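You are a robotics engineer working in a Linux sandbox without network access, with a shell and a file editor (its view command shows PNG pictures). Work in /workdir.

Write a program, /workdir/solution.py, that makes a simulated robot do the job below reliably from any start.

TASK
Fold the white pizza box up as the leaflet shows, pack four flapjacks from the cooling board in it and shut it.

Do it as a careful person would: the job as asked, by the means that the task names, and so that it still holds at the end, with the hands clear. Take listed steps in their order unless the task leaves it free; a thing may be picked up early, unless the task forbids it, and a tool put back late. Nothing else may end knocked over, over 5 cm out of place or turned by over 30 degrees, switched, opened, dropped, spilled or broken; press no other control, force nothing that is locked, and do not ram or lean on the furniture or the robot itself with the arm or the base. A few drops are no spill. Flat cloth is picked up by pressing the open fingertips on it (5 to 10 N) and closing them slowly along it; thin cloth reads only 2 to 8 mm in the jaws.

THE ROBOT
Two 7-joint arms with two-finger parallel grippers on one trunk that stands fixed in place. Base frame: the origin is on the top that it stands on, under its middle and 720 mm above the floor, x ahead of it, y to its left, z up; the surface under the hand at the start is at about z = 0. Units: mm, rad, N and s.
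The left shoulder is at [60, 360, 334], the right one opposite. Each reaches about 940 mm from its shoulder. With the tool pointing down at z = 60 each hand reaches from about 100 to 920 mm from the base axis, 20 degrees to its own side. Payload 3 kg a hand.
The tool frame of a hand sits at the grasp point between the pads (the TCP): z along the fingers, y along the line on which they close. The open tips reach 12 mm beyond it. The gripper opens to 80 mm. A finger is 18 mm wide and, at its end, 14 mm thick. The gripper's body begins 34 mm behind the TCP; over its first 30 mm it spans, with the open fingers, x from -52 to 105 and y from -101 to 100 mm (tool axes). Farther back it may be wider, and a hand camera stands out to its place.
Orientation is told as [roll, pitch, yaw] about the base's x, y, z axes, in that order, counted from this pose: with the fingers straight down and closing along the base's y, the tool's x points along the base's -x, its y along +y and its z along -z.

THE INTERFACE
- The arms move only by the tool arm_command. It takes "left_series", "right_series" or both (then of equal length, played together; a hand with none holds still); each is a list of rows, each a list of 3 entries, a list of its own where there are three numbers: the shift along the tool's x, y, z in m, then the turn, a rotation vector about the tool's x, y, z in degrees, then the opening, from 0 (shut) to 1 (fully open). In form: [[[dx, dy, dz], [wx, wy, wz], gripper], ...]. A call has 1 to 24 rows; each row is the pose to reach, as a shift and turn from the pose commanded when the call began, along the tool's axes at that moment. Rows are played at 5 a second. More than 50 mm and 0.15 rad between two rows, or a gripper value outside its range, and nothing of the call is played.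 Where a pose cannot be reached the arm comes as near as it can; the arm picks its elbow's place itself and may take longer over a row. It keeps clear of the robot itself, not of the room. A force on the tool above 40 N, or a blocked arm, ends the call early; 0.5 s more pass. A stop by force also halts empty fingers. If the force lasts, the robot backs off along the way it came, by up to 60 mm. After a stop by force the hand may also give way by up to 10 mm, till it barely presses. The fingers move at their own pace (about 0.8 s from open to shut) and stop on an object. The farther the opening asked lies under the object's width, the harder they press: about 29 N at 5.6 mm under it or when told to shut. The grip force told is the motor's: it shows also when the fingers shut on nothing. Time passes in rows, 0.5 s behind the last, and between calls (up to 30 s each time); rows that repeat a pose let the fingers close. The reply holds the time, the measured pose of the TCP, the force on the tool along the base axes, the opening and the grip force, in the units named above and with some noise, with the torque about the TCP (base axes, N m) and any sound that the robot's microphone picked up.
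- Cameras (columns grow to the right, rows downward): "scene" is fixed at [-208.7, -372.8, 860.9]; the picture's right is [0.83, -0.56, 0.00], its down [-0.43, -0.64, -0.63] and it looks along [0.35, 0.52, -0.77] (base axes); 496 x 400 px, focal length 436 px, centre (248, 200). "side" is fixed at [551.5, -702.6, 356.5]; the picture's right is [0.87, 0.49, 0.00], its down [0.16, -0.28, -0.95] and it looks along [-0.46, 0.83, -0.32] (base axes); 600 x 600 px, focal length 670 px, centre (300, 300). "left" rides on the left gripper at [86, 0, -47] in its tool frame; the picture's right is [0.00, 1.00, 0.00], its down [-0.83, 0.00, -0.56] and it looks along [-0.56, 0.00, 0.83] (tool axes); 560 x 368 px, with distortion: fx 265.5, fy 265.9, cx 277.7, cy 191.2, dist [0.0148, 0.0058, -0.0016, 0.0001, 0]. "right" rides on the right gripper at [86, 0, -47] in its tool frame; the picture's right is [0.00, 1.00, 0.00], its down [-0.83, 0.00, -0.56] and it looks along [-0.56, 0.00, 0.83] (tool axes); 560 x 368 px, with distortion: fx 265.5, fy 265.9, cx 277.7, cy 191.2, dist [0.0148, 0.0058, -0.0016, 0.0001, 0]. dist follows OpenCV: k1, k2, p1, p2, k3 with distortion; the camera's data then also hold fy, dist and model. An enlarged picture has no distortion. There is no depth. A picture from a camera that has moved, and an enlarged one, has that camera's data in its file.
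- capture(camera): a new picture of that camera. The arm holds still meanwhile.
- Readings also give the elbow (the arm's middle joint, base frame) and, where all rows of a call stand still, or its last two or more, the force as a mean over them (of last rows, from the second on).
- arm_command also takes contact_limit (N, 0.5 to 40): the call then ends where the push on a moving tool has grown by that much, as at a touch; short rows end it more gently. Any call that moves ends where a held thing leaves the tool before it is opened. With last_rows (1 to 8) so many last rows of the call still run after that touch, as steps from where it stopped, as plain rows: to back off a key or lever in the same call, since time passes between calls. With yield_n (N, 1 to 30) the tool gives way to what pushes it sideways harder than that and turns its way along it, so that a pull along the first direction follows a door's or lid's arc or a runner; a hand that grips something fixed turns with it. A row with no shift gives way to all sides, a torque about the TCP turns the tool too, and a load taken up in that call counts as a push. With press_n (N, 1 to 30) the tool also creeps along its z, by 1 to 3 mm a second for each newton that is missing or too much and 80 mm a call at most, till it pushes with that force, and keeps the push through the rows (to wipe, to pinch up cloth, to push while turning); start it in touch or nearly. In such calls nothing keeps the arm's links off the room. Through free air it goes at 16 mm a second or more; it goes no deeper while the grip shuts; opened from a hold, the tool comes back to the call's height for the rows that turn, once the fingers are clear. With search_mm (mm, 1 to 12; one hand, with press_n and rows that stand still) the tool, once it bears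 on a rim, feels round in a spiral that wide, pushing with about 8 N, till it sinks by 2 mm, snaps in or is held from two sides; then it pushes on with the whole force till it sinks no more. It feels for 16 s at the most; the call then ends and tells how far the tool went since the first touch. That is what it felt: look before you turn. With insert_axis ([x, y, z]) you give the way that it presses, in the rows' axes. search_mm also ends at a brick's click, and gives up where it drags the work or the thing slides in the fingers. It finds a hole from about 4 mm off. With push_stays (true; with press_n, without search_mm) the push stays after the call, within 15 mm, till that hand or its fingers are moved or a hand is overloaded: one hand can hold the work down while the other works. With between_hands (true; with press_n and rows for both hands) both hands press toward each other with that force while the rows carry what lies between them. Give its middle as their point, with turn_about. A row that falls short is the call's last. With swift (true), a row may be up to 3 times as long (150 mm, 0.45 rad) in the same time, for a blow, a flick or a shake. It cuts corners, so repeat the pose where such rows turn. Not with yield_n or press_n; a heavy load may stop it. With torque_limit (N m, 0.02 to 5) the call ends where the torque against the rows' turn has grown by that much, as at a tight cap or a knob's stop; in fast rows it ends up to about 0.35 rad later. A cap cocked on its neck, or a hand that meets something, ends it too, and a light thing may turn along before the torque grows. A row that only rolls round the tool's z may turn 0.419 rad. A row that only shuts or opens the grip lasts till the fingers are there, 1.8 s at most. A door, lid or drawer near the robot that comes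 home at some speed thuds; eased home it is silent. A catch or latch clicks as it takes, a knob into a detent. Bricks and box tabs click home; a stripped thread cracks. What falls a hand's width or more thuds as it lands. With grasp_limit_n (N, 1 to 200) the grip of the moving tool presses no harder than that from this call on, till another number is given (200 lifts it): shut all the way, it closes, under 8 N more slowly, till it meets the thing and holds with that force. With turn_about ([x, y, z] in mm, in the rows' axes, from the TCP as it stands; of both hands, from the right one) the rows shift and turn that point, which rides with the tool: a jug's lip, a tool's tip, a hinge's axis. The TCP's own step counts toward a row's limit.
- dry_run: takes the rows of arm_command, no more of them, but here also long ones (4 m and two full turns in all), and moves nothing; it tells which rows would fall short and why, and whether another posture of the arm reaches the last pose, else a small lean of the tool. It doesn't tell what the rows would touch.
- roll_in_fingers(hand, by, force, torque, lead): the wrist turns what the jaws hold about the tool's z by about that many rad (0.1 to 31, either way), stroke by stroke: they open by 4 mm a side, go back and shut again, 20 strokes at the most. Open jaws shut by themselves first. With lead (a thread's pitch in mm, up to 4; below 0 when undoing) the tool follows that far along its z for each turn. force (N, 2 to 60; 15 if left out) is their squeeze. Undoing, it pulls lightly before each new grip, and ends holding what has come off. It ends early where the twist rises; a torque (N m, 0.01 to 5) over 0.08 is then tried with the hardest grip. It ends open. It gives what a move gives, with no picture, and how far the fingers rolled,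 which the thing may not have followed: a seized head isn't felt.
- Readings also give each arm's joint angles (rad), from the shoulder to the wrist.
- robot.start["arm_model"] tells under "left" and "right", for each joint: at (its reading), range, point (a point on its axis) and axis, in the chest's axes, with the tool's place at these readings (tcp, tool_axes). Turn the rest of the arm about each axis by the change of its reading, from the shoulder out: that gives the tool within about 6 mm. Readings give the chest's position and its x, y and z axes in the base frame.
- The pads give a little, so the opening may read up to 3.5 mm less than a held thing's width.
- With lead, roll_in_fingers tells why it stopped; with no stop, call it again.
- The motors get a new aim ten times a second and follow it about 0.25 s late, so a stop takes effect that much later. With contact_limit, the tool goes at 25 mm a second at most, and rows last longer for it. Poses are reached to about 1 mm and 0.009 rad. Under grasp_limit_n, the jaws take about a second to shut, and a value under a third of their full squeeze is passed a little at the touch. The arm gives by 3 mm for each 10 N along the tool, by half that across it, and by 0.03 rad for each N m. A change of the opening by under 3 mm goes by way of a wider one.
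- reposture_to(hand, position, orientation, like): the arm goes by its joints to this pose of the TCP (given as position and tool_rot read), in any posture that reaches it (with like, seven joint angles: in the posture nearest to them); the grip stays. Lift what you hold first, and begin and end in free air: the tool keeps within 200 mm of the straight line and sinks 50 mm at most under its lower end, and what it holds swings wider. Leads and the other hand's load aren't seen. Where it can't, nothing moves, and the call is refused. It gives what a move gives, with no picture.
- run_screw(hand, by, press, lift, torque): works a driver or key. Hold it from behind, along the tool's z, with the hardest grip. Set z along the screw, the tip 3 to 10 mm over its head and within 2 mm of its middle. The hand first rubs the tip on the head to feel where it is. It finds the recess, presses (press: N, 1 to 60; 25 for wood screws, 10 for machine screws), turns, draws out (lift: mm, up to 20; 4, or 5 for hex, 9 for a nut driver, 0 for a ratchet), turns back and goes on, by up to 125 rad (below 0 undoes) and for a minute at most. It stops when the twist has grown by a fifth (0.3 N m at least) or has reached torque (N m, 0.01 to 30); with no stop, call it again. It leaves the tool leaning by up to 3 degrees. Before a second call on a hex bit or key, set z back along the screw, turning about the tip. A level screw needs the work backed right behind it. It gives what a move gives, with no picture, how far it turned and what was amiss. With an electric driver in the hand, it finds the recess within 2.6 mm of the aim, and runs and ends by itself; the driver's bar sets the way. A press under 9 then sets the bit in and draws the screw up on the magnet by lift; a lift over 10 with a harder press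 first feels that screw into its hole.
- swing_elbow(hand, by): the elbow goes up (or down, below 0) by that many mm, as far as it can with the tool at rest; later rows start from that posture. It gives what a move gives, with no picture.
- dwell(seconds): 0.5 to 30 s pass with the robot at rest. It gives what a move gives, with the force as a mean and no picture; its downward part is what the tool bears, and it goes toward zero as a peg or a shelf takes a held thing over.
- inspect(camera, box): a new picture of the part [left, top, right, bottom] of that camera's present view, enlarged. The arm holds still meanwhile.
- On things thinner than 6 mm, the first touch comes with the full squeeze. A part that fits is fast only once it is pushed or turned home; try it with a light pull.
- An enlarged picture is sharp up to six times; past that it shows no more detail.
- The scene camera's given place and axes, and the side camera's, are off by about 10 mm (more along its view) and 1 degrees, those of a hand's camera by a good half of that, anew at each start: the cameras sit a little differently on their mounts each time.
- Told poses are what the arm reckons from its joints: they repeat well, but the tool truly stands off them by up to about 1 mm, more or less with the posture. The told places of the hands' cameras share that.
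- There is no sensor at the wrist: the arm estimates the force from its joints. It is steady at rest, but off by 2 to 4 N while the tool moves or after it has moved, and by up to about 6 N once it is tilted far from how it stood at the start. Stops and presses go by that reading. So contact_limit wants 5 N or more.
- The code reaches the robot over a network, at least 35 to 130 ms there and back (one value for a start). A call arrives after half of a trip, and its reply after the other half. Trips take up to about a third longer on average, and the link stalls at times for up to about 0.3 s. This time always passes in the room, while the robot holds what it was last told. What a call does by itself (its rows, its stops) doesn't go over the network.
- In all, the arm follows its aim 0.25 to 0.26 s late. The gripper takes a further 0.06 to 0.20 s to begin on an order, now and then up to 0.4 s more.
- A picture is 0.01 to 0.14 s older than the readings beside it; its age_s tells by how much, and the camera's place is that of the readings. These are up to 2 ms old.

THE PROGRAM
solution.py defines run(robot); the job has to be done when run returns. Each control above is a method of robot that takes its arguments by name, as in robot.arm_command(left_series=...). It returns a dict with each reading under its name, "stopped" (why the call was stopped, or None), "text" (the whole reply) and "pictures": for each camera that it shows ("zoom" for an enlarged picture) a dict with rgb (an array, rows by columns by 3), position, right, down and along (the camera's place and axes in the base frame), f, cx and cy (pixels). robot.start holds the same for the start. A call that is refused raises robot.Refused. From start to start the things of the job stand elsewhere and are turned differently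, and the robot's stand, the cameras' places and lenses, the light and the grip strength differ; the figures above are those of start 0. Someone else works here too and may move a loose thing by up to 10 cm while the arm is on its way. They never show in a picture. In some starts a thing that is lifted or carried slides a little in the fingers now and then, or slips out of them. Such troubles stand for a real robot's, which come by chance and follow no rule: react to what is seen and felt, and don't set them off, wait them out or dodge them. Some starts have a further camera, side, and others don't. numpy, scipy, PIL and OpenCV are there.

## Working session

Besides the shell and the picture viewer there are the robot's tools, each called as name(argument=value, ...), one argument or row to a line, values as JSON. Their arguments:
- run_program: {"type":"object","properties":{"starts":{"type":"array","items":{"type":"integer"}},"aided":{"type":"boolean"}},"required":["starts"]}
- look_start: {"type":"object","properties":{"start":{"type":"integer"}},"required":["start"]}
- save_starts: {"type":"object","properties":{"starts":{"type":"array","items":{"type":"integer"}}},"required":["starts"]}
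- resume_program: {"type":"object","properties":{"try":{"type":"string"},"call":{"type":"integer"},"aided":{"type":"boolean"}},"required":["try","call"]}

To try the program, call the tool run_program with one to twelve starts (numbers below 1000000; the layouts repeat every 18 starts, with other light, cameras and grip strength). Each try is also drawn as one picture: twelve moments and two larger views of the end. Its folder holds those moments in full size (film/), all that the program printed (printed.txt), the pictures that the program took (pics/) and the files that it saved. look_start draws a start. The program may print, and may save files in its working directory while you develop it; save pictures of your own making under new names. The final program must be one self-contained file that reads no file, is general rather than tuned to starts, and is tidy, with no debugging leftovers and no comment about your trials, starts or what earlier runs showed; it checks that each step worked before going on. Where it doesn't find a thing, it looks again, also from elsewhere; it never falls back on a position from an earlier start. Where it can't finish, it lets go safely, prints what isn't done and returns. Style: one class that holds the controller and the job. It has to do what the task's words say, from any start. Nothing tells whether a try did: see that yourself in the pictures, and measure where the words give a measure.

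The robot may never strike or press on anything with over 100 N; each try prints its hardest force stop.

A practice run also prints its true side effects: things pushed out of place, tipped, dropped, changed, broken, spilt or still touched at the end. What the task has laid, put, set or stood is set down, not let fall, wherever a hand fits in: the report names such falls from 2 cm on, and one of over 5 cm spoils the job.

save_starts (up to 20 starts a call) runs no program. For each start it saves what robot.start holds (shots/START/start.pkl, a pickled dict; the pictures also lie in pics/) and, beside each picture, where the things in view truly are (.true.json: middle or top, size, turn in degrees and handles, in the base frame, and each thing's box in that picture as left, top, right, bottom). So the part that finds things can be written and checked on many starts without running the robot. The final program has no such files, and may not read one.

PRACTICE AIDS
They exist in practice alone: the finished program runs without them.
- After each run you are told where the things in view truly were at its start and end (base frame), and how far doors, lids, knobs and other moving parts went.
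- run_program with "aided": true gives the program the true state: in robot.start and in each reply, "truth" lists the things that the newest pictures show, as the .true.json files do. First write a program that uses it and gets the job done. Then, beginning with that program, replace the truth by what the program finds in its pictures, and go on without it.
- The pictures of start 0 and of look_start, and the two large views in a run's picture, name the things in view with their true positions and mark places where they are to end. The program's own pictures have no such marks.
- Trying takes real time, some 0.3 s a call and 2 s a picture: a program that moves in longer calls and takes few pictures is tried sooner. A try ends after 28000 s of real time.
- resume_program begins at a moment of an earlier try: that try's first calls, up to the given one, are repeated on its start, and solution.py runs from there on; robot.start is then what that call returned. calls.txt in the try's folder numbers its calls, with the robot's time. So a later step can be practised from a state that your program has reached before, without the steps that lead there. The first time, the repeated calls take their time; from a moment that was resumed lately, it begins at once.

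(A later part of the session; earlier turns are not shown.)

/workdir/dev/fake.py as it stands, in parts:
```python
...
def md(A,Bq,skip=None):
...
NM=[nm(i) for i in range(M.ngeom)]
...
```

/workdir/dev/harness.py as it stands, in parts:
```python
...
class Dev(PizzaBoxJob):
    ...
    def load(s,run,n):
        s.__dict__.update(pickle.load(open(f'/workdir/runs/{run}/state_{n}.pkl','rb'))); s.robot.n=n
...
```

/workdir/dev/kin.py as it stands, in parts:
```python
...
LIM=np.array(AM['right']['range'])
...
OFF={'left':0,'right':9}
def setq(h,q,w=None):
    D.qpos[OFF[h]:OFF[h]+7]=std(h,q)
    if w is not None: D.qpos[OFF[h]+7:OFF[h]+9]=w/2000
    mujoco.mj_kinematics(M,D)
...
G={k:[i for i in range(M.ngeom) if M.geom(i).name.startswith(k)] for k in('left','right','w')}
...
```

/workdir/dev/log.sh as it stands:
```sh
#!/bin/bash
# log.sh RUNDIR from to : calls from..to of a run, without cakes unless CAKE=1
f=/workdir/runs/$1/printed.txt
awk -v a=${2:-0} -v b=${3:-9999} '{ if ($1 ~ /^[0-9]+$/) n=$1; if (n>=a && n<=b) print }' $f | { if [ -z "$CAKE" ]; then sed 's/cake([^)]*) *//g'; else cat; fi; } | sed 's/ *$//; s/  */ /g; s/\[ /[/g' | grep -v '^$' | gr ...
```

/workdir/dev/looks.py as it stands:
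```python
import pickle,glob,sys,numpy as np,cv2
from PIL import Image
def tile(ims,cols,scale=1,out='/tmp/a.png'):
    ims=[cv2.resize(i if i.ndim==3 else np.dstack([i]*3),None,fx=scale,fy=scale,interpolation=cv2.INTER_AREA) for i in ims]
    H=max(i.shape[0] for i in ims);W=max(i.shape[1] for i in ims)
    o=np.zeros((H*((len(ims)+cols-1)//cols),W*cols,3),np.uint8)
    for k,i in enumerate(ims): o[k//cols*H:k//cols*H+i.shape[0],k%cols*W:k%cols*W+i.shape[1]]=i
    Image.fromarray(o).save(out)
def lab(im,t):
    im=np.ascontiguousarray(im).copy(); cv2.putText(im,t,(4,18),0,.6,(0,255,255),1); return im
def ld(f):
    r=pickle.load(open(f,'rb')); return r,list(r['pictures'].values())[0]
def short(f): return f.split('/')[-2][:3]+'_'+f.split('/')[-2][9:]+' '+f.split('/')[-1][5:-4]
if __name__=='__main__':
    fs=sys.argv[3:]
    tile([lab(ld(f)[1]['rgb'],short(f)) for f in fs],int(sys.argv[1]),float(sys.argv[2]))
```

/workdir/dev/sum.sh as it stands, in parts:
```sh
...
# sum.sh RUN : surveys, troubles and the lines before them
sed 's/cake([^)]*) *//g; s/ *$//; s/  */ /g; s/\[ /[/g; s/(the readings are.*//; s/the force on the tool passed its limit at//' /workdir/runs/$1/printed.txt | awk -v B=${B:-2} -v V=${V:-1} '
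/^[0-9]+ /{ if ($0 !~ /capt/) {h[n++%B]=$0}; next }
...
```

View /workdir/runs/085_start20/film.png

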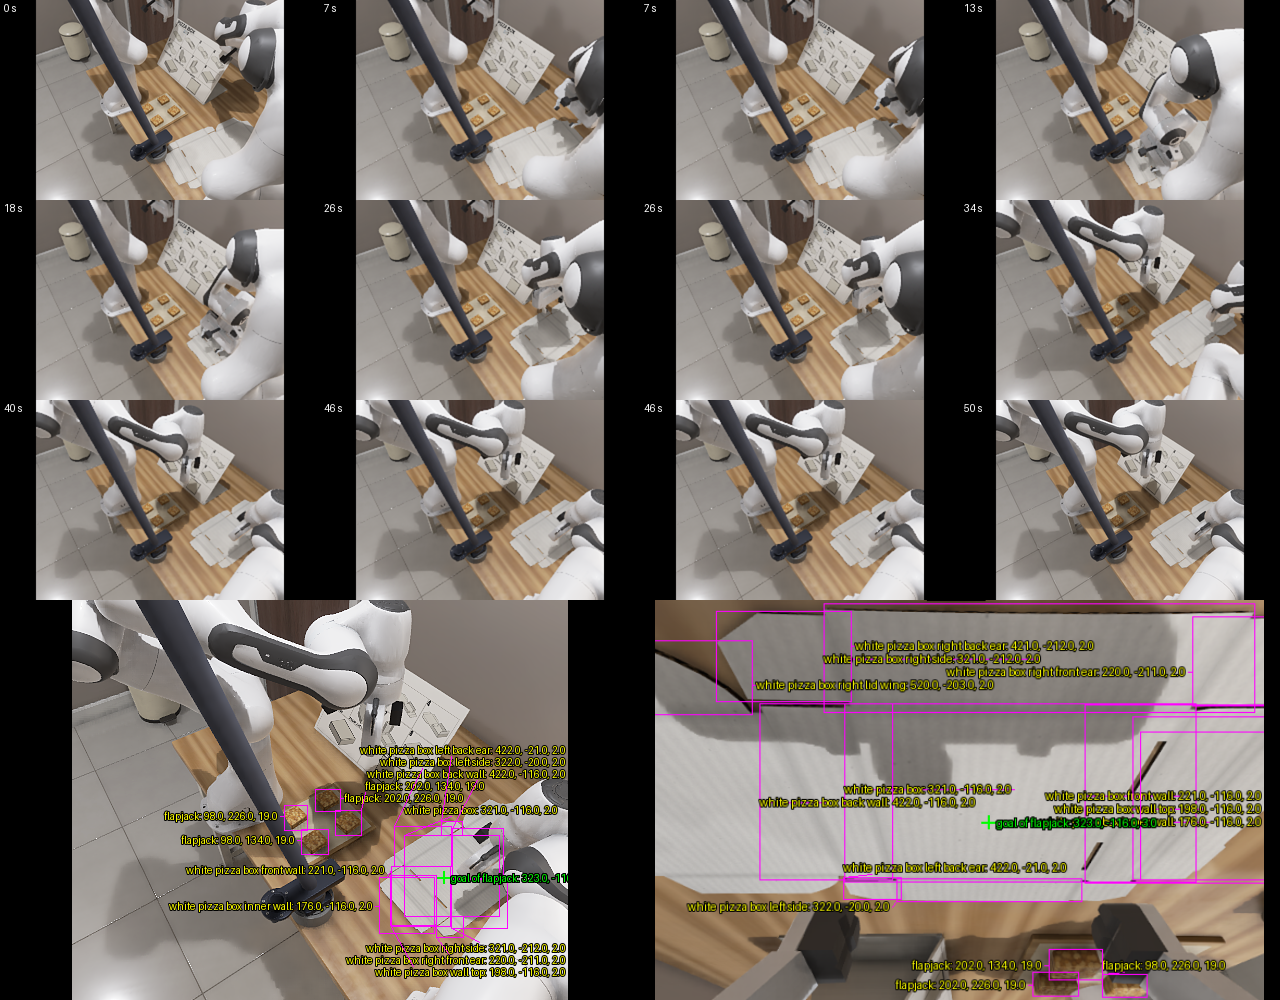

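```bash
cd /workdir/dev; cat kin.py; sed -n 1,200p fake.py; cd ..; grep -h "meet the robot" runs/*/printed.txt | sed 's/cake([^)]*) *//g' | cut -c1-170 | head -40
```

```text
import numpy as np, pickle, mujoco
from scipy.spatial.transform import Rotation as Rot
from base import *
AM=pickle.load(open('/workdir/shots/0/start.pkl','rb'))['arm_model']
LIM=np.array(AM['right']['range'])
def arm_xml(h):
    m=1 if h=='right' else -1
    return f'''<body name="{h}0" pos="0.06 {-0.36*m} 0.001">
 <geom name="{h}_l0" type="capsule" fromto="0 0 0.03 0 0 0.1" size="0.075"/>
 <body pos="0 0 0.333"><joint name="{h}1"/><geom name="{h}_l1" type="capsule" fromto="0 0 -0.2 0 0 -0.05" size="0.06"/>
 <body quat="1 -1 0 0"><joint name="{h}2"/><geom name="{h}_l2" type="capsule" fromto="0 0 -0.07 0 0 0.07" size="0.06"/>
 <body pos="0 -0.316 0" quat="1 1 0 0"><joint name="{h}3"/><geom name="{h}_l3" type="capsule" fromto="0 0 -0.22 0 0 -0.07" size="0.06"/>
 <body pos="0.0825 0 0" quat="1 1 0 0"><joint name="{h}4"/><geom name="{h}_l4" type="capsule" fromto="0 0 -0.06 0 0 0.06" size="0.058"/>
 <body pos="-0.0825 0.384 0" quat="1 -1 0 0"><joint name="{h}5"/><geom name="{h}_l5a" type="capsule" fromto="0 0 -0.31 0 0 -0.21" size="0.058"/>
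   <geom name="{h}_l5b" type="capsule" fromto="0 0.06 -0.2 0 0.095 -0.04" size="0.03"/><geom name="{h}_l5c" type="cylinder" fromto="0 0.015 0 0 0.125 0" size="0.049"/>
 <body quat="1 1 0 0"><joint name="{h}6"/><geom name="{h}_l6a" type="cylinder" fromto="0 0 -0.02 0 0 0.05" size="0.048"/><geom name="{h}_l6b" type="cylinder" fromto="0.088 -0.052 0 0.088 0.08 0" size="0.044"/>
   <geom name="{h}_l6c" type="capsule" fromto="0 0 0.005 0.088 0.02 0" size="0.045"/>
 <body pos="0.088 0 0" quat="1 1 0 0"><joint name="{h}7"/><geom name="{h}_l7" type="cylinder" fromto="0 0 0.05 0 0 0.107" size="0.044"/>
 <body name="{h}_tcp" pos="0 0 0.207" euler="0 0 180">
   <geom name="{h}_nub" type="box" pos="0 0.06 -0.125" size="0.03 0.028 0.018"/>
   <geom name="{h}_hand" type="mesh" mesh="hand"/>
   <geom name="{h}_bbox" type="box" pos="-0.04 0 -0.06" size="0.012 0.02 0.018"/>
   <geom name="{h}_cam" type="box" pos="0.087 0 -0.067" euler="0 -34 0" size="0.014 0.014 0.014"/>
   <geom name="{h}_stalk" type="capsule" fromto="0.03 0 -0.092 0.08 0 -0.07" size="0.007"/>
   <body><joint name="{h}f1" type="slide" axis="0 1 0"/><geom name="{h}_f1" type="mesh" mesh="fing"/><geom name="{h}_t1" type="box" pos="0 0.0067 0.0033" size="0.0088 0.0067 0.0087"/></body>
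   <body euler="0 0 180"><joint name="{h}f2" type="slide" axis="0 1 0"/><geom name="{h}_f2" type="mesh" mesh="fing"/><geom name="{h}_t2" type="box" pos="0 0.0067 0.0033" size="0.0088 0.0067 0.0087"/></body>
 </body></body></body></body></body></body></body></body></body>'''
def vs(L): return ' '.join('%g'%(c/1000) for p in L for c in p)
HAND=[(sx*x,sy*y,z) for sx in(-1,1) for sy in(-1,1) for x,y,z in((17,96,-34),(21,101,-42),(28,99,-95),(28,88,-106))]
FING=[(sx*x,y,z) for sx in(-1,1) for x,y,z in((9,9,-5.4),(9,15,-5.4),(10.5,25,-22),(10.5,25,-34),(10.5,11,-34))]
XML=f'''<mujoco><compiler angle="degree"/><default><geom contype="0" conaffinity="0"/></default><asset><mesh name="hand" vertex="{vs(HAND)}"/><mesh name="fing" vertex="{vs(FING)}"/></asset><worldbody>
<geom name="w_table" type="box" pos="0.3 0 -0.02" size="0.4 0.8 0.02"/>
<geom name="w_foot" type="cylinder" fromto="0 0 0 0 0 0.09" size="0.05"/>
<geom name="w_bracket" type="box" pos="-0.01 0 0.10" size="0.085 0.035 0.015"/>
<geom name="w_pole" type="capsule" fromto="0.004 0 0.1 -0.183 0 0.9" size="0.022"/>
<geom name="w_board" type="box" pos="0.125 0.18 0.004" size="0.12 0.11 0.004"/>
<geom name="w_cakes" type="box" pos="0.125 0.18 0.019" size="0.105 0.072 0.011"/>
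<geom name="w_sill" type="box" pos="0.65 -0.48 0.012" size="0.05 0.3 0.014"/><geom name="w_frame" type="box" pos="0.71 -0.5 0.4" size="0.04 0.3 0.4"/><geom name="w_wall" type="box" pos="0.75 0 0.5" size="0.05 0.8 0.5"/>
<geom name="w_leaflet" type="mesh" mesh="leaf"/>
{arm_xml('left')}{arm_xml('right')}</worldbody><asset><mesh name="leaf" vertex="{vs([(x,y,z) for y in (68,530) for x,z in ((325 if y<100 else 295,0),(570,0),(475 if y<100 else 445,265),(540,265))])}"/></asset></mujoco>'''
M=mujoco.MjModel.from_xml_string(XML); D=mujoco.MjData(M)
def std(h,q):
    m=1 if h=='right' else -1
    return np.array([m*q[0],q[1],m*q[2],-q[3],m*q[4],np.pi-q[5],m*q[6]])
SG={h:np.array([m,1,m,-1,m,-1,m]) for h,m in(('right',1),('left',-1))}
OFF={'left':0,'right':9}
def setq(h,q,w=None):
    D.qpos[OFF[h]:OFF[h]+7]=std(h,q)
    if w is not None: D.qpos[OFF[h]+7:OFF[h]+9]=w/2000
    mujoco.mj_kinematics(M,D)
def fk(h,q):
    setq(h,q); b=D.body(h+'_tcp'); return b.xpos*1000,b.xmat.reshape(3,3).copy()
def jac(h):
    p=D.body(h+'_tcp').xpos; a=D.xaxis[OFF[h]:OFF[h]+7]; c=D.xanchor[OFF[h]:OFF[h]+7]
    return np.r_[np.cross(a,p-c).T,a.T]*SG[h]
G={k:[i for i in range(M.ngeom) if M.geom(i).name.startswith(k)] for k in('left','right','w')}
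def mind(A,Bq,skip=None):
    best=(200,'','')
    for i in A:
        for j in Bq:
            if np.linalg.norm(D.geom_xpos[i]-D.geom_xpos[j])-M.geom_rbound[i]-M.geom_rbound[j]>best[0]/1000: continue
            if skip and skip(M.geom(i).name,M.geom(j).name): continue
            d=mujoco.mj_geomDistance(M,D,i,j,0.2,None)*1000
            if d<best[0]: best=(round(d,1),M.geom(i).name,M.geom(j).name)
    return best
def ik(h,q,p,R,it=30,W=np.ones(7)):
    q=np.array(q,float)
    for k in range(it):
        a,A=fk(h,q); e=np.r_[(p-a)/1000,Rot.from_matrix(R@A.T).as_rotvec()]
        if np.abs(e).max()<2e-5: break
        J=jac(h)*W
        for _ in range(3):
            d=W*(J.T@np.linalg.solve(J@J.T+1e-5*np.eye(6),e)); d*=min(1,.3/np.abs(d).max())
            bad=(q+d<LIM[:,0])|(q+d>LIM[:,1])
            if not bad.any(): break
            J[:,bad]=0
        q=np.clip(q+d,LIM[:,0],LIM[:,1])
    return q,np.linalg.norm(e[:3])*1000+np.linalg.norm(e[3:])*200
"""kinematic dry run of solution.py: clearances and joint margins per call"""
import sys; sys.path.insert(0,'/workdir/dev'); sys.path.insert(0,'/workdir')
from kin import *
import kin
def nm(i): return M.geom(i).name
def skipw(a,b): return (b=='w_table' and a[-2:] in('l0','t1','t2','f1','f2','l1')) or a[-2:] in ('l0','l1','l2') or (b in('w_cakes','w_board') and a[-2:] in('t1','t2','f1','f2'))
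def md(A,Bq,skip=None):
    best=(99,'','')
    for i in A:
        for j in Bq:
            if np.linalg.norm(D.geom_xpos[i]-D.geom_xpos[j])-M.geom_rbound[i]-M.geom_rbound[j]>best[0]/1000: continue
            if skip and skip(NM[i],NM[j]): continue
            d=mujoco.mj_geomDistance(M,D,i,j,0.1,None)*1000
            if d<best[0] and d!=0: best=(round(d),NM[i],NM[j])
    return best
NM=[nm(i) for i in range(M.ngeom)]
def clear(h):
    return md(G['left'],G['right']),md(G[h],G['w'],skipw)
class Fake:
    Refused=ValueError
    def __init__(s,start=0,box=None,verbose=True):
        d=pickle.load(open(f'/workdir/shots/{start}/start.pkl','rb'))
        s.q={h:np.array(d[h+'_joint angles']) for h in OFF}; s.w={h:80 for h in OFF}; s.cmd={h:fk(h,s.q[h]) for h in OFF}; s.t=0; s.box=box; s.verbose=verbose; s.log=[]
        s.start=s.reply()
    def reply(s,stopped=None):
        r={'stopped':stopped,'text':'','clock':s.t,'truth':[{'name':'white pizza box','centre':[*s.box[:2],2],'yaw':s.box[2]-90,'tilt':0}]}
        for h in OFF:
            p,R=s.cmd[h]; r[h+'_position']=p; r[h+'_tool_rot']=R2rpy(R); r[h+'_grip_width']=s.w[h]; r[h+'_ft_force']=[0,0,0]; r[h+'_joint angles']=s.q[h]
        return r
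    def begin(s): s.a=(99,'',''); s.b=(99,'',''); s.m=(9,0); s.e=0
    def check(s,h):
        for k in OFF: setq(k,s.q[k],s.w[k])
        a,b=clear(h); s.a=min(s.a,a); s.b=min(s.b,b)
        m=np.minimum(s.q[h]-LIM[:,0],LIM[:,1]-s.q[h]); s.m=min(s.m,(round(m.min(),2),m.argmin()+1))
    def end(s,h,kind):
        f=sys._getframe(3)
        while f.f_code.co_name in('play','settle','touch','posture','posture_base','wait','look','pinch','meets_edge','<lambda>'): f=f.f_back
        s.log.append((f.f_code.co_name,h,s.a,s.b,s.m,s.e))
        bad=s.a[0]<15 or s.b[0]<10 or s.m[0]<.1 or s.e>.5
        if s.verbose and (bad or s.verbose>1): print('%4.0f'%s.t,f.f_code.co_name[:12],f.f_lineno,h[0],kind,'arms',*s.a,'| world',*s.b,'| j%d %.2f'%s.m[::-1],'ERR %.0f'%s.e if s.e>.5 else '',np.array2string(s.q[h],precision=2))
    def arm_command(s,left_series=None,right_series=None,**kw):
        S={h:r for h,r in(('left',left_series),('right',right_series)) if r}; C=dict(s.cmd); s.begin()
        n=len(left_series or right_series)
        if 'contact_limit' in kw: n=max(1,n//2)
        for i in range(n):
            for h in S:
                d,w,g=S[h][i]; p0,Ra=C[h]
                p,R=p0+Ra@V(*d)*1000,Ra@Rot.from_rotvec(w,degrees=True).as_matrix()
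                for P in B.seg(None,s.cmd[h],(p,R),15,.05): s.q[h],e=ik(h,s.q[h],*P)
                s.cmd[h]=(p,R); s.w[h]=g*80; s.e=max(s.e,e)
            for h in S: s.check(h)
            s.t+=.2
        s.t+=.6
        for h in S: s.end(h,'')
        return s.reply('touch' if 'contact_limit' in kw else None)
    def reposture_to(s,hand,position,orientation,like):
        s.begin(); s.cmd[hand]=(V(*position),rpy2R(orientation)); q0=s.q[hand]; q,s.e=ik(hand,like,*s.cmd[hand],it=100)
        for k in np.linspace(0,1,15): s.q[hand]=q0+(q-q0)*k; s.check(hand)
        s.t+=3; s.end(hand,'POST'); return s.reply()
    def dwell(s,seconds): s.t+=seconds; return s.reply()
    def capture(s,**k): return s.reply()
    inspect=capture
if __name__=='__main__':
    import solution as S
    a=[float(x) for x in sys.argv[1:]]+[1,0,0,0,0][len(sys.argv)-1:]
    f=Fake(int(a[1]),(S.WORK_PLACE[0]+a[2],S.WORK_PLACE[1]+a[3],a[4]),int(a[0])); j=S.Dev(f); j.robot.quiet=True; j.fake=True; j.clicks=2
    j.meets_edge=lambda *a:j.play() or True; j.check_grip=lambda *a:0; j.bare=j.ear_is_in=lambda *a:True
    S.search=lambda p,m,mo,place,span,*a:[V(150,-125,0) if span==180 else V(*place)]; S.fit=lambda p,m,mo,place,sl:(place,m,1)
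    bx=100 if a[1] in(3,16) else 150; C=[V(bx+52,134,8,7),V(bx+52,226,8,-1),V(bx-52,134,8,3),V(bx-52,226,8,6)]
    j.find_cakes=lambda foot,near,span,n:[near] if n==1 else [C.pop(0)] if foot==8 else [V(*(j.origin+j.axes@V(u,v,3)),0) for u in(-34.5,37) for v in(-26,26)]
    j.width=lambda h:50
    S.test(j); print('time',round(f.t))
right hand out of reach, approached as far as the arm can: row 6 (row 6: the arm would meet the robot's body; short by 26.0 mm and 0.0 rad)
right hand out of reach, approached as far as the arm can: row 8 (row 8: the arm would meet the robot's body; short by 19.0 mm and 0.0 rad)
right hand out of reach, approached as far as the arm can: row 8 (row 8: the arm would meet the robot's body; short by 19.0 mm and 0.0 rad)
34 pack  t499 R[-251.2  290.9   76.6] F[1 1 1] w77.4  right hand OOR: row 10 (row 10: the arm would meet the robot's body; short by 23.0 mm and 0.0 rad)
right hand would fall short: row 22, 23, 24 (row 22: the arm would meet the robot's body; short by 5.0 mm and 0.0 rad; no clear posture reaches the last pose from here; i
42 fold_over  t92 R[  88.9 -124.4  113.1] F[2 0 0] w21.4  right hand OOR: row 2 (row 2: the arm would meet the robot's body; short by 26.0 mm and 0.035 rad)
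18 hold  t32 R[ 43.8 -49.9 101.4] F[-1  0  1] w64.0  right hand OOR: row 3 (row 3: the arm would meet the robot's body; short by 24.0 mm and 0.052 rad)
21 survey  t42 R[ 21.9 -49.9  99.9] F[ 1  0 -1] w63.9  right hand OOR: row 1 (row 1: the arm would meet the robot's body; short by 40.0 mm and 0.0 rad)
22 back_off  t44 R[ 21.9 -49.9  99.8] F[ 1  0 -1] w80.1  right hand OOR: row 6 (row 6: the arm would meet the robot's body; short by 10.0 mm and 0.0 rad)
24 survey  t47 R[ 21.9 -49.9  99.8] F[0 0 0] w80.1  right hand OOR: row 1 (row 1: the arm would meet the robot's body; short by 20.0 mm and 0.0 rad)
25 back_off  t48 R[ 21.9 -49.9  99.8] F[0 0 0] w80.1  right hand OOR: row 6 (row 6: the arm would meet the robot's body; short by 10.0 mm and 0.0 rad)
21 survey  t44 R[ 21.7 -50.1  99.9] F[0 1 1] w64.0  right hand OOR: row 1 (row 1: the arm would meet the robot's body; short by 40.0 mm and 0.0 rad)
22 back_off  t46 R[ 21.7 -50.1  99.9] F[0 1 1] w80.1  right hand OOR: row 6 (row 6: the arm would meet the robot's body; short by 10.0 mm and 0.0 rad)
24 survey  t48 R[ 21.7 -50.1  99.9] F[0 1 1] w80.1  right hand OOR: row 1 (row 1: the arm would meet the robot's body; short by 40.0 mm and 0.0 rad)
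25 back_off  t50 R[ 21.7 -50.1  99.9] F[0 1 1] w80.1  right hand OOR: row 6 (row 6: the arm would meet the robot's body; short by 10.0 mm and 0.0 rad)
```

```bash
cd /workdir/dev; cat > selfc.py <<'E'
import sys,pickle,re
from fake import *
def selfd(h,q,w=40):
    setq(h,q,w); A=[i for i in G[h] if NM[i].split('_')[1] in('l0','l1','l2')]; Bq=[i for i in G[h] if NM[i].split('_')[1] in('l5b','l5c','l6a','l6b','l6c','l7','hand','cam','nub')]
    return md(A,Bq)
def rows(run):
    H=pickle.load(open(f'/workdir/runs/{run}/hist.pkl','rb')); L=[l for l in open(f'/workdir/runs/{run}/printed.txt') if re.match(r'\d+ ',l)]
    return list(zip(H,L))
if __name__=='__main__':
    np.set_printoptions(precision=2,suppress=True,linewidth=200); lim=float(sys.argv[2]); last={}
    for r,l in rows(sys.argv[1]):
        for h in OFF:
            if h+'_position' in r:
                q=np.array(r[h+'_joint angles']); d=selfd(h,q)
                if d[0]<lim and np.abs(last.get(h,0)-q).max()>.08: print(*l.split()[:2],h[0],np.round(r[h+'_position']),q,d[0],d[1][-2:],d[2].split('_')[1]); last[h]=q
E
python3 selfc.py 085_start20 90; python3 selfc.py 085_start24 75; python3 -c "
from kin import *; print(LIM.T)"
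```

```text
5 find_blank r [ 112. -115.   75.] [ 0.9  -0.03  0.24  2.96  1.06  0.7   0.3 ] 77 l0 hand
7 draw_blank r [  91. -114.   21.] [1.02 0.24 0.22 2.88 1.32 0.56 0.07] 73 l0 hand
18 hold r [ 344. -166.   90.] [-1.23  0.78  1.35  2.81 -1.41  0.56 -0.16] 22 l2 l5b
19 back_off r [ 344. -166.  100.] [-1.36  1.27  1.41  2.82 -1.59  1.03 -0.14] 19 l2 l5b
18 hold r [ 343. -159.   90.] [-1.13  0.59  1.31  2.83 -1.26  0.38 -0.21] 22 l2 l5c
19 hold r [ 343. -159.   80.] [-0.88  0.35  1.13  2.86 -0.94  0.14 -0.42] 25 l2 l5c
32 let_go r [ 343. -158.   61.] [-0.56  0.34  0.8   2.83 -1.02  0.05 -0.34] 43 l2 l5c
37 fold_right_ r [ 390. -240.   90.] [-1.24  0.33  1.37  2.81 -0.89  0.41 -0.61] 43 l2 l5c
42 fold_over r [ 370. -239.   90.] [-1.33  0.29  1.47  2.87 -0.9   0.38 -0.58] 30 l2 l5c
43 fold_over r [ 370. -239.   80.] [-1.17  0.27  1.31  2.86 -0.9   0.33 -0.57] 28 l2 l5c
47 fold_over r [ 372. -219.   43.] [-0.7   0.39  0.85  2.75 -1.2   0.33 -0.28] 62 l2 l5b
49 fold_over r [ 370. -193.   40.] [-0.71  0.49  0.81  2.73 -1.28  0.18 -0.27] 68 l2 l5b
52 fold_over r [ 370. -215.   62.] [-0.85  0.34  1.04  2.79 -1.04  0.34 -0.4 ] 45 l2 l5c
112 click_tabs r [ 243. -212.   89.] [ 0.09  0.07  0.07  2.92 -2.12 -0.24  0.72] 57 l1 l5c
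113 click_tabs r [ 244. -192.   80.] [-0.2   0.14  0.47  2.85 -2.24 -0.17  0.94] 72 l2 l6b
114 click_tabs r [ 243. -176.   59.] [-0.27  0.26  0.58  2.82 -2.22 -0.07  0.94] 71 l2 l6b
133 raise_lid r [ 397. -201.  139.] [-1.52  0.72  1.48  2.85 -0.76  0.33 -0.9 ] 46 l2 l5c
180 put r [ 311. -135.   65.] [-0.5   0.26  1.    2.83 -0.92  0.27 -0.2 ] 38 l2 l5c
201 put r [310. -84.  65.] [-0.33  0.34  0.96  2.72 -0.92  0.35 -0.07] 74 l2 l5c
282 draw_lid_do r [ 354. -257.   73.] [-1.23  0.31  1.33  2.86 -0.41  0.45 -0.87] 72 l2 l5b
[[-2.9 -1.7 -2.9  0.1 -2.9 -0.6 -3.6]
 [ 2.9  1.7  2.9  3.   2.9  3.1  2.1]]
```

```bash
cd /workdir/dev; ./log.sh 085_start18 7 9; ./log.sh 085_start18 40 46; ./log.sh 085_start18 56 64; echo; ./log.sh 085_start21 84 110; echo; ./log.sh 085_start24 86 110
```

```text
7 draw_blank t11 R[-80. -0.1 20.6] F[0 -1 0] w80.1
8 draw_blank t13 R[-80.2 0.4 18.2] F[-1 -1 0] w80.1 TOUCH6
9 draw_blank t18 R[-104.2 3. 15.8] F[-6 -1 11] w79.8 BOX(289,-117,2 y-2 t0)
40 hold t97 L[10.9 36.5 16.4] F[-4 7 24] w64.0 BOX(321,-117,1 y0 t0)
41 fold_over t98 R[49.4 -128.6 89.9] F[1 -1 0] w0.0
42 fold_over repo t100 R[50.2 -129.1 80.2] F[-1 0 2] w0.0
43 fold_over t102 R[50.2 -127.2 13.4] F[0 0 1] w0.0
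44 fold_over t103 R[49.5 -125.9 12.6] F[1 -1 1] w0.0
45 fold_over t104 R[50.3 -125.2 12.5] F[0 -1 0] w0.0 stopped in row 5 (right hand): the force on the tool passed its limit at 40 N (the readings are from after the stop); the commanded pose is now the measured one
fold the right side up: the right hand was held up: stopped in row 5 (right hand): the force on the tool passed its limit at 40 N (the readings are from after the stop); the commanded pose is now the measured one
46 back_off t106 R[50.4 -136.8 17.2] F[-1 1 0] w0.0
56 hold t123 L[10.3 37.1 16.7] F[-5 8 23] w64.0
57 fold_over t125 R[50.1 -129.3 89.8] F[0 0 1] w0.0
58 fold_over repo t126 R[49.8 -129.1 80.2] F[0 -1 1] w0.0
59 fold_over t128 R[50.1 -127. 12.8] F[-1 0 1] w0.0
60 fold_over t130 R[51.2 -123.9 13.1] F[3 -20 3] w0.0
61 fold_over t132 R[51.4 -108.1 43.4] F[1 -18 14] w0.0 BOX(323,-117,1 y1 t0) rs=53
62 fold_over t135 R[50.2 -121.6 15.9] F[0 -7 1] w0.0 rs=24
63 fold_over t140 R[49.8 -83.8 40.5] F[0 -6 0] w0.0 rs=102
64 fold_over t144 R[50.2 -64.3 29.3] F[0 -12 16] w0.0 rbe=-26 rfe=-26 rs=146

84 survey t214 L[-70.7 243.8 260.4] F[1 -1 0] w52.9 ls=82 rs=88
85 survey t218 R[10.5 25.4 206. ] F[1 -2 0] w77.5
86 survey repo t219 R[9.9 25. 205.1] F[0 -1 2] w77.5
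 survey at [323.4 -114.3 0.2] moved [0.8 -0.2 -0.1] share 0.96 err [0.4 2.7 -0.4]
STEP 4 roll the front wall and click its tabs after call 87
88 turn_right_ t222 R[114.8 -30.1 109.4] F[-1 0 2] w77.5
89 turn_right_ repo t224 R[109.7 -30.2 100.2] F[0 -1 4] w77.5
90 hold t225 R[56.8 -12. 90.4] F[0 0 1] w63.6
91 hold repo t226 R[57.1 -11.8 80.5] F[-1 1 4] w63.6
92 hold t228 R[57.1 -12.1 17.1] F[-1 0 6] w63.7
93 hold t230 R[57. -12. 16.6] F[-2 -5 27] w63.7
94 roll_front t232 L[-180.6 -0.4 72. ] F[1 -1 0] w0.0
95 roll_front repo t235 L[-180.4 0. 60.2] F[1 0 0] w0.0
96 roll_front t237 L[-179. 0.4 12.6] F[2 0 0] w0.0
97 roll_front t238 L[-178.8 -0.3 12.7] F[2 0 1] w0.0
98 roll_front t239 L[-174.9 0.2 12.4] F[-12 2 3] w0.0 BOX(323,-116,1 y1 t0)
99 roll_front t244 L[-152.3 0.1 49.8] F[-9 4 7] w0.0 iw=15 wt=49
100 roll_front t246 L[-170.1 0.2 18.6] F[-8 1 3] w0.0 iw=3 wt=23
101 roll_front t250 L[-112.1 42.5 78.7] F[-2 -3 2] w33.3 fw=65 iw=11 lfe=84 rfe=85 rs=84 wt=46
102 roll_front t254 L[-74.7 43.2 54.7] F[-2 0 5] w44.9 fw=91 iw=16 lfe=101 ls=85 rfe=97 rs=86 wt=73
103 roll_front t256 L[-70.2 42.7 46.3] F[-1 -1 8] w42.4 iw=27 ls=88 rs=87 wt=79
104 roll_front t258 L[-67.5 42.8 33.8] F[3 -1 4] w36.5 fw=87 iw=29 lfe=90 ls=90 rfe=90 rs=90 wt=98
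105 roll_front t260 L[-70. 43.1 24.9] F[3 0 2] w26.4 fw=89 iw=51 stopped in row 4 (left hand): the held thing left the tool; the commanded pose is now the measured one
106 roll_front t260 L[-71. 43.4 24.5] F[4 -1 2] w26.2 iw=52
107 roll_front t262 L[-72.7 43.5 24.3] F[4 -2 0] w22.6 iw=58
108 roll_front t263 L[-76.1 43.7 26.5] F[7 0 1] w15.8 iw=88 wt=79
109 roll_front t264 L[-76.3 43.7 26.5] F[7 0 1] w15.6 iw=89
roll the front wall and click its tabs: the left hand doesn't hold the rolled wall: its jaws read 15.6 mm
110 back_off t266 R[56.5 -10.9 17.2] F[0 0 3] w63.6 fw=91 iw=105 ls=89 wt=69 stopped in row 6 (right hand): the force on the tool passed its limit at 40 N (the readings are from after the stop); the commanded pose is now the measured one
 self.check_grip(hand, what, least, most)
 ~~~~~~~~~~~~~~~^^^^^^^^^^^^^^^^^^^^^^^^^
<run_path>.Trouble: the left hand doesn't hold the rolled wall: its jaws read 15.6 mm
During handling of the above exception, another exception occurred:
 if not k or o or n<=k or sys._getframe(1).f_code.co_name not in s.slow: return super().play(may_stop,**o)
 ~~~~~~~~~~~~^^^^^^^^^^^^^^
<run_path>.Trouble: the right hand was held up: stopped in row 6 (right hand): the force on the tool passed its limit at 40 N (the readings are from after the stop); the commanded pose is now the measured one

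86 survey repo t208 R[10.3 24.6 204.8] F[1 1 0] w78.7
 survey at [320.9 -111.2 0.5] moved [0.9 -1.1 0. ] share 0.94 err [-1.1 1.8 -0.1]
STEP 4 roll the front wall and click its tabs after call 87
88 turn_right_ t211 R[114.6 -29.5 109.8] F[2 0 1] w78.7
89 turn_right_ repo t212 R[110.2 -30.3 99.7] F[2 0 0] w78.7
90 hold t213 R[56.5 -12.1 90. ] F[1 0 -1] w64.0
91 hold repo t214 R[56.7 -11.9 80.4] F[1 1 0] w64.0
92 hold t216 R[57.1 -11.8 17.2] F[0 -1 4] w63.8
93 hold t218 R[57.1 -11.6 16.5] F[0 -4 25] w63.8
94 roll_front t220 L[-181.9 -0.1 72. ] F[1 0 0] w0.0 ls=83
95 roll_front repo t222 L[-180.5 -0.5 60.3] F[0 0 1] w0.0
96 roll_front t224 L[-178.7 0.2 13.5] F[0 -1 2] w0.0
97 roll_front t224 L[-178.7 0. 12.2] F[0 -1 2] w0.0
98 roll_front t226 L[-173.8 -0. 12.2] F[-12 -1 2] w0.0
99 roll_front t230 L[-151.1 -0.2 49.8] F[-8 2 7] w0.0 iw=18 wt=46
100 roll_front t232 L[-169.1 -0.2 17.9] F[-6 -1 2] w0.0 iw=5 wt=21
101 roll_front t236 L[-111.6 42.6 78.9] F[-1 -4 3] w33.6 fw=61 iw=14 lfe=83 rfe=84 rs=83 wt=48
102 roll_front t241 L[-75. 43.8 54.9] F[-4 0 7] w44.8 fw=91 iw=21 lfe=99 ls=84 rfe=98 rs=85 wt=69
103 roll_front t242 L[-69.7 43.4 44.7] F[0 -3 5] w42.2 fw=88 iw=40 lfe=93 ls=86 rfe=94 rs=86 wt=74
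104 roll_front t244 L[-67.6 44. 33. ] F[2 0 4] w35.7 fw=87 iw=38 lfe=89 ls=89 rfe=89 rs=89 wt=94
105 roll_front t246 L[-69.6 43.8 24.5] F[2 -2 5] w26.0 fw=88 iw=53 wt=98
106 roll_front t247 L[-71.1 44. 24. ] F[5 -2 3] w22.2 iw=58
107 roll_front t249 L[-74.9 43.9 26.2] F[6 -3 2] w14.8 iw=92 wt=76
108 roll_front t250 L[-77.3 43.6 26.7] F[2 -1 4] w9.1 fw=90 iw=109 wt=72
109 let_go t251 R[55.4 -12.4 86.3] F[1 0 0] w64.0
110 click_tabs t254 R[90. -99.7 110.9] F[0 -1 0] w0.0
```

```bash
cd /workdir/dev; ./log.sh 085_start25 284 331 | cut -c1-170
```

```text
284 draw_lid_do repo t606 L[191.5 119.4 212.6] F[-1 0 0] w0.0
285 draw_lid_do t610 L[97.4 99.4 177.5] F[-1 1 -1] w0.0 R[102.9 -96.9 177.4] F[2 -4 2] w0.0 BOX(386,-172,2 y-1 t0) bw=72 l=14 lbe=88 rbe=88
286 draw_lid_do t612 L[93.1 89.2 177.6] F[0 7 0] w0.0 R[97.8 -86.3 177.5] F[2 -9 2] w0.0 BOX(386,-170,2 y0 t0) llw=83 rlw=83
287 draw_lid_do t612 L[85. 89. 177.7] F[1 6 0] w0.0 R[90.1 -86.4 177.2] F[1 -10 0] w0.0 BOX(384,-171,2 y0 t0) bw=74 rlw=84
288 draw_lid_do t614 L[51.4 89.5 173. ] F[2 6 2] w0.0 R[57.8 -85.9 172.5] F[3 -7 2] w0.0 bw=83 l=18 lbe=89 llw=84 rbe=89
289 draw_lid_do t615 L[23. 89.3 162. ] F[-1 4 3] w0.0 R[29.2 -86.2 161.2] F[1 -10 3] w0.0 bw=90 l=23
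290 draw_lid_do t616 L[-0. 89.3 145.4] F[0 6 1] w0.0 R[6.6 -85.8 143.9] F[2 -9 3] w0.0 l=35 lbe=90 llw=85 rbe=90
291 draw_lid_do t618 L[-17.5 89.3 125.5] F[-1 7 2] w0.0 R[-10.7 -85.8 123.3] F[0 -8 3] w0.0 bw~91 l=47
292 draw_lid_do t619 L[-30.8 88.9 102. ] F[0 4 2] w0.0 R[-23.6 -85.5 99.3] F[3 -6 2] w0.0 l=59 llw=86 rlw=86
293 draw_lid_do t621 L[-39.3 88.7 75.6] F[-1 4 1] w0.0 R[-31.8 -85.5 72.8] F[2 -6 1] w0.0 l=71
294 draw_lid_do dwel t631 L[-39.2 88.6 75.5] F[0 4 0] w0.0 R[-31.6 -85.6 72.8] F[2 -6 2] w0.0
295 draw_lid_do t634 L[-9.2 120.6 166.6] F[-1 2 -3] w0.0 R[-1.8 -118.6 163.4] F[1 -3 2] w0.0
296 survey t636 L[-134.1 300.1 259.6] F[0 -2 -1] w0.0 bw=90
297 survey t638 R[10.3 23.8 204.5] F[3 -2 2] w79.6
298 survey repo t640 R[9.5 24.8 205.4] F[2 -3 1] w79.6
 survey at [380.7 -169.4 0.8] moved [-3.4 0.5 0.8] share 0.90 err [-2.3 0.6 0.3]
STEP 16 tuck the flap in and shut the lid after call 299
300 tuck_flap t644 R[110.2 -5.5 38.3] F[2 -3 1] w79.6
301 tuck_flap t647 L[-60.6 42.2 115. ] F[1 0 0] w80.1
302 tuck_flap t648 R[95.9 -5.1 38.4] F[2 -3 3] w79.6 BOX(381,-170,2 y1 t0)
303 tuck_flap t652 L[-60.7 41.9 74.1] F[0 2 1] w80.1 R[96.6 -4.8 38.8] F[1 0 2] w79.6 BOX(366,-170,2 y0 t0) l=77
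304 tuck_flap t656 L[-35.4 41.8 68.6] F[-8 3 3] w80.1 l=79 lf=89
305 tuck_flap t658 L[-34.9 41.5 67.8] F[-7 6 20] w80.1 bw=89 lf=90
306 tuck_flap t659 L[-44.5 43.1 74.9] F[1 0 -3] w80.1 BOX(364,-170,2 y1 t0) bw=90
307 tuck_flap t661 L[-60.6 29.1 82.9] F[-7 0 13] w0.0 bw=85 iw=91 l=84 lbe=89 lf=84 rbe=89 wt=88
308 tuck_flap t662 L[-60.6 28.8 82.7] F[0 2 3] w0.0 iw=86 wt=93 stopped in row 7 (left hand): the force on the tool passed its limit at 45 N (the readings are from after 
tuck the flap in and shut the lid: the left hand was held up: stopped in row 7 (left hand): the force on the tool passed its limit at 45 N (the readings are from after th
309 back_off t666 R[117.9 -5.5 109.2] F[1 -3 1] w79.6 ls=89
310 back_off t669 L[-70.7 29.7 151.5] F[-1 1 -1] w79.8 BOX(333,-164,2 y12 t0)
311 survey t672 L[-111.1 301.5 258.7] F[0 -1 -1] w79.8
312 survey t675 R[9.6 25.2 205.2] F[2 -2 2] w79.6
313 survey repo t676 R[9.9 25.1 205.2] F[1 -3 2] w79.6
 survey at [335.5 -163. 12.5] moved [-29.2 6.6 11.6] share 0.82 err [2.5 1. 0.4]
315 tuck_flap t680 R[110.5 -5.2 38.3] F[2 -3 2] w79.6
316 tuck_flap t683 L[-61.1 42.6 114. ] F[-1 1 1] w79.8
317 tuck_flap t684 R[96.2 -5.1 38.5] F[2 -3 1] w79.6
318 tuck_flap t688 L[-60.6 42. 72.4] F[-1 0 2] w79.8 R[95.9 -5.3 38.7] F[5 -5 1] w79.6 BOX(317,-167,2 y12 t0)
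319 tuck_flap t692 L[-35.4 42.1 67. ] F[-5 0 0] w80.1 lf=90
320 tuck_flap t694 L[-36. 42. 60.5] F[-5 1 4] w80.1 BOX(319,-167,2 y12 t0) l=87 lf=88
321 tuck_flap t695 L[-44.9 42.7 73.6] F[1 0 -2] w79.8
322 tuck_flap t696 L[-58.2 32.5 74.6] F[1 2 0] w0.0
323 tuck_flap t699 L[-58.3 32.3 55.4] F[-1 1 3] w0.0 bw=87 l=93 lf=86
324 tuck_flap t701 L[-58.5 32.4 52.1] F[-1 2 4] w0.0 l=94
325 tuck_flap dwel t711 L[-58.5 32.5 51.4] F[0 0 4] w0.0 R[95.8 -5.1 38.4] F[1 -4 2] w79.6 lf=84
326 tuck_flap t713 L[-57.9 32.7 130.6] F[0 1 -2] w0.0 R[111.3 -5.1 118.6] F[1 -3 0] w79.6
327 survey t716 L[-5. 305.2 258.1] F[-1 0 -2] w0.0 rlw=87
328 survey t719 R[10.2 25.3 205.1] F[1 -3 0] w79.6
329 survey repo t719 R[10.5 24.9 204.8] F[2 -3 1] w79.6
 survey at [317.3 -165.8 12.2] moved [-2.5 0.6 -0.3] share 0.96 err [-0.7 1.2 0.1]
```

```bash
cd /workdir/dev; for s in 18 22 24 25; do echo == $s; ./log.sh 085_start$s | grep " cakes" | tail -1;  ./log.sh 085_start$s | grep -E "^[0-9]+ (pick|put)" | grep -oE "w(4|5)[0-9]\.[0-9]" | tr '\n' ' '; echo; done; CAKE=1 ./log.sh 085_start25 209 228 | cut -c1-200; python3 - <<'E'
import json,glob
for s in (0,3):
    for f in glob.glob(f'/workdir/shots/{s}/pics/*scene.true.json'):
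        d=json.load(open(f)); d=d if isinstance(d,list) else d.get('things',d)
        print([t for t in d if 'board' in t['name']])
E
python3 looks.py 3 0.9 $(ls ../runs/085_start19/look_*next_cake.pkl | sed -n 2,3p) $(ls ../runs/085_start25/look_*next_cake.pkl | sed -n 4p) $(ls ../runs/085_start25/look_*put.pkl | sed -n '1,2p;4p;6,8p')
```

```text
== 18
 cakes [-34.4 26.7 0.6] [-33.9 -27.2 2.1] [36.7 18.7 -0.9] [37.5 -26.4 1. ]
w50.4 w50.4 w50.4 w50.4 w50.4 w50.4 w57.5 w57.5 w50.7 w50.7 w50.7 w50.7 w50.7 w50.7 w57.7 w57.7 w50.2 w50.2 w50.2 w50.2 w50.2 w50.2 w57.2 w57.2 w51.0 w51.0 w51.0 w51.0 w51.0 w51.0 w59.0 w59.0 
== 22
 cakes [36.8 -26.8 1.4] [36.3 25.2 1. ] [-36.1 26.6 0.9] [-35.2 -25.6 0.7]
w50.5 w50.5 w50.5 w50.5 w50.5 w50.5 w57.7 w57.7 w49.9 w49.9 w49.9 w49.9 w49.9 w49.9 w57.0 w57.0 w50.2 w50.2 w50.2 w50.2 w50.2 w50.2 w57.4 w57.4 w50.8 w50.2 w50.2 w50.2 w50.2 w50.2 w57.4 w57.4 
== 24
 cakes [-35.8 26.3 0.1] [-38.8 -26.1 0.7] [35.9 24.7 -0.3] [36.1 -26.9 0.3]
w50.2 w50.4 w50.4 w50.4 w50.4 w50.4 w58.3 w58.3 w50.5 w50.5 w50.5 w50.5 w50.5 w50.5 w58.5 w58.5 w50.4 w50.4 w50.4 w50.4 w50.4 w50.4 w58.3 w58.3 w50.5 w50.5 w50.5 w50.5 w50.5 w50.5 w57.6 w57.6 
== 25
 cakes [-35.6 26.6 1.8] [35.2 20.8 -0.2] [-34.9 -26.6 0.8] [35.9 -24.9 -0.3]
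w51.5 w51.5 w51.5 w51.5 w51.5 w51.5 w58.5 w58.5 w50.2 w50.2 w50.2 w50.2 w50.2 w50.2 w57.2 w57.2 w50.7 w50.7 w50.7 w50.7 w50.7 w50.7 w58.5 w58.5 w50.7 w50.7 w50.7 w50.7 w50.7 w50.7 w57.7 w57.7 
 survey at [329.3 -110. 0.4] moved [0.3 -0.1 0.1] share 0.92 err [-0.7 1. 0.4]
 cakes [-35.6 26.6 1.9] [-35.1 -26.6 0.7]
STEP 12 pack the third flapjack after call 209
210 next_cake t474 R[-128.5 221.5 190.1] F[3 -2 1] w80.1
 cakes [97.4 134.4 8. 3.4] [97.2 226.4 8. 6.4]
212 pick t475 R[-103.4 180.6 129.9] F[3 -2 1] w80.1
213 pick repo t478 R[-103.3 180.6 119.8] F[2 -3 1] w80.1
214 pick t480 R[-231.1 256.6 69.8] F[3 -3 1] w80.1 cake(-177,266,19 y4 t0)
 cakes
pack the third flapjack: the flapjack is no longer where it was seen
216 back_off t483 R[-231. 256.5 130.5] F[2 -3 0] w60.1
217 back_off t484 L[175.3 728.8 409.8] F[-1 -2 -2] w24.4
218 survey t487 R[10. 25.1 204.3] F[0 -4 2] w79.6
219 survey repo t488 R[9.7 24.8 204.9] F[4 -3 1] w79.6
 survey at [329.1 -109.9 0.3] moved [-0.2 0.1 -0.1] share 0.93 err [-0.9 1.1 0.3]
221 next_cake t490 R[-127.9 220.4 190. ] F[1 -4 1] w79.6
 cakes [150. 154.9 8. 5.1] [97. 225.8 8. 6.4]
223 pick t491 R[-103. 180.3 130. ] F[2 -3 2] w79.6
224 pick repo t494 R[-103.4 180.4 120.2] F[2 -3 1] w79.6
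225 pick t495 R[-178.7 276.6 70.1] F[2 -4 1] w79.6
 cakes [149.2 156.5 8. 5.3]
227 pick t497 R[-178.8 276.5 25.2] F[4 -4 1] w79.6
228 pick t500 R[-178.8 276.5 25.3] F[4 -4 1] w50.7
[{'name': 'cooling board', 'centre': [150.0, 180.0, 4.0], 'size': [190.0, 220.0, 8.0], 'yaw': -90.0, 'tilt': 0, 'foot_top_z': [0.0, 8.0], 'box': [196, 160, 302, 250]}]
[]
```

View /tmp/a.png

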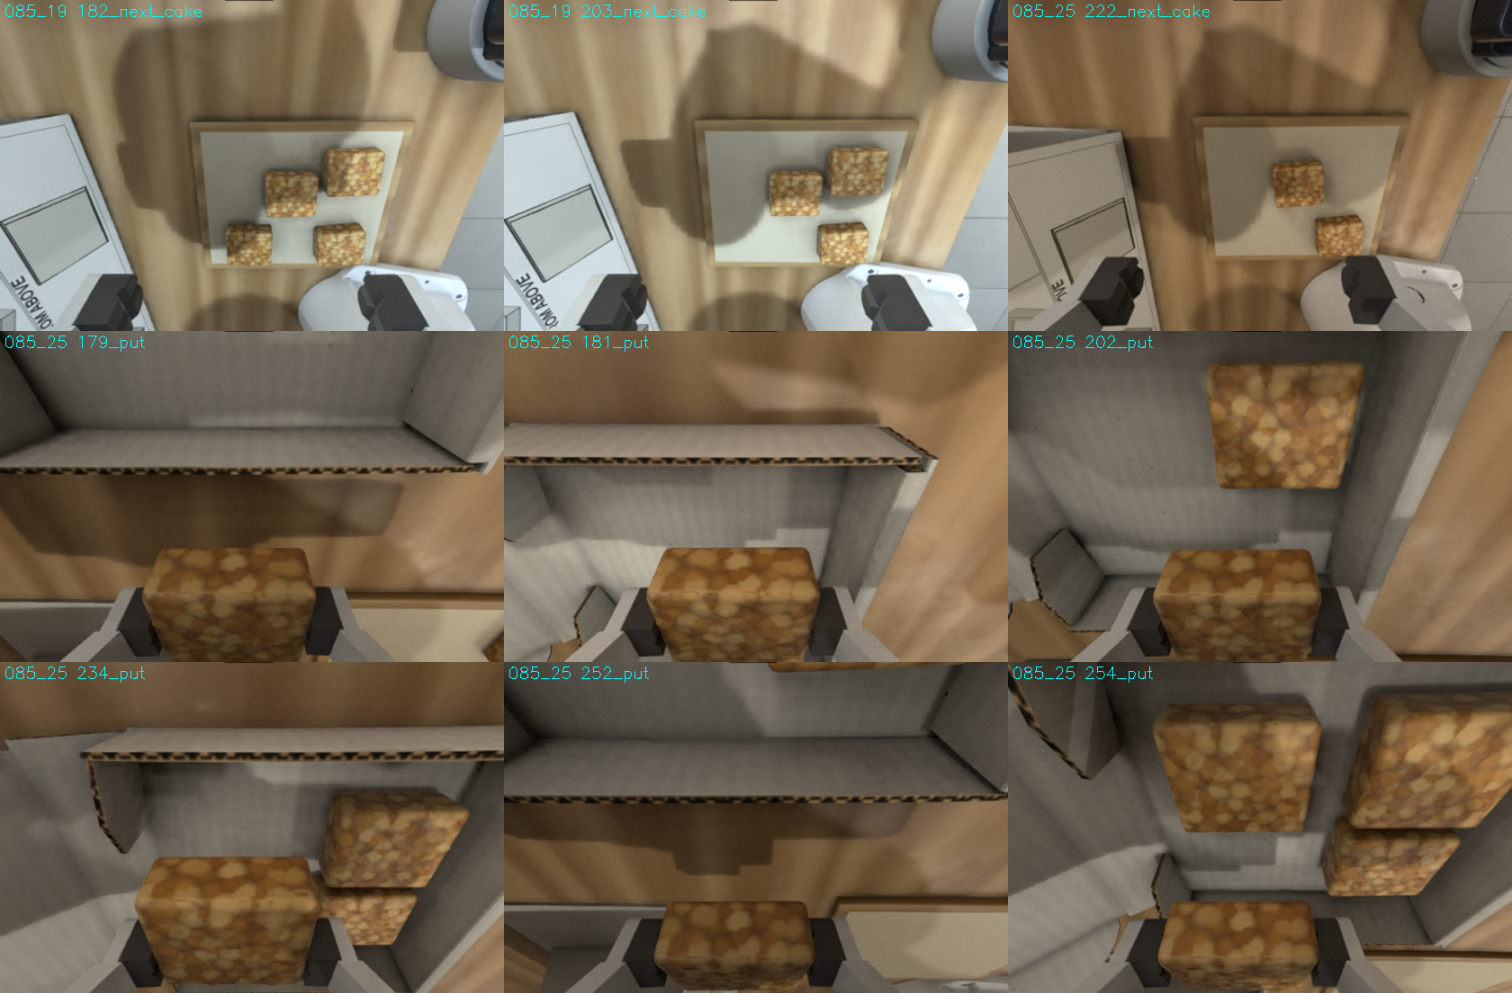

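```bash
cd /workdir/dev; cat > inhand.py <<'E'
import sys,pickle,re,numpy as np
from scipy.spatial.transform import Rotation as R
np.set_printoptions(precision=0,suppress=True,linewidth=200)
for run in sys.argv[1:]:
    H=pickle.load(open(f'/workdir/runs/{run}/hist.pkl','rb')); L=[l for l in open(f'/workdir/runs/{run}/printed.txt') if re.match(r'\d+ ',l)]
    print('==',run,end=''); last=None
    for r,l in zip(H,L):
        if 'right_position' not in r or not r.get('truth'): continue
        if not(40<r['right_grip_width']<54 and r['right_grip_force']>1.5): last=None; continue
        A=R.from_euler('xyz',r['right_tool_rot']).as_matrix()@np.diag([-1,1,-1.])
        c=[(A.T@(np.array(t['centre'])-r['right_position']),t['tilt']) for t in r['truth'] if t['name']=='flapjack']
        c=[x for x in c if np.linalg.norm(x[0])<40]
        if c and (last is None or np.abs(c[0][0]-last).max()>1.8): print('\n ' if last is None else ' ->',*l.split()[:2],c[0][0],'t%d'%c[0][1],end=''); last=c[0][0]
    print()
E
python3 inhand.py 085_start18 085_start19 085_start22 085_start24 085_start25 080_start3 080_start14
```

```text
== 085_start18
  190 pick [1. 1. 6.] t0
  211 pick [0. 0. 6.] t0
  232 pick [11.  0.  6.] t0
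  252 pick [-8.  0.  8.] t0
== 085_start19
  188 pick [-1. -0.  6.] t0 -> 193 put [-1.  0. 10.] t0 -> 195 put [-1. -0.  8.] t0
== 085_start22
  188 pick [ 0. -0.  6.] t0
  209 pick [0. 1. 6.] t0
  230 pick [11. -0.  6.] t0
  250 pick [-9.  0.  8.] t0
== 085_start24
  175 pick [ 0. -0.  6.] t0
  196 pick [-1. -0.  6.] t0
  217 pick [12. -1.  6.] t0
  237 pick [-8. -1.  8.] t0
== 085_start25
  175 pick [ 0. -1.  6.] t0
  196 pick [-0. -1.  6.] t0
  228 pick [11. -1.  6.] t0
  248 pick [-9. -0.  8.] t0
== 080_start3
  191 pick [ 1. -0.  6.] t0
  210 pick [-0.  0.  6.] t0
  229 pick [12.  1.  6.] t0
  247 pick [-8.  1.  8.] t0
== 080_start14
  174 pick [-0.  1.  6.] t0
  193 pick [-0.  0.  6.] t0
  212 pick [12.  0.  6.] t0
  230 pick [-9.  1.  8.] t0
```

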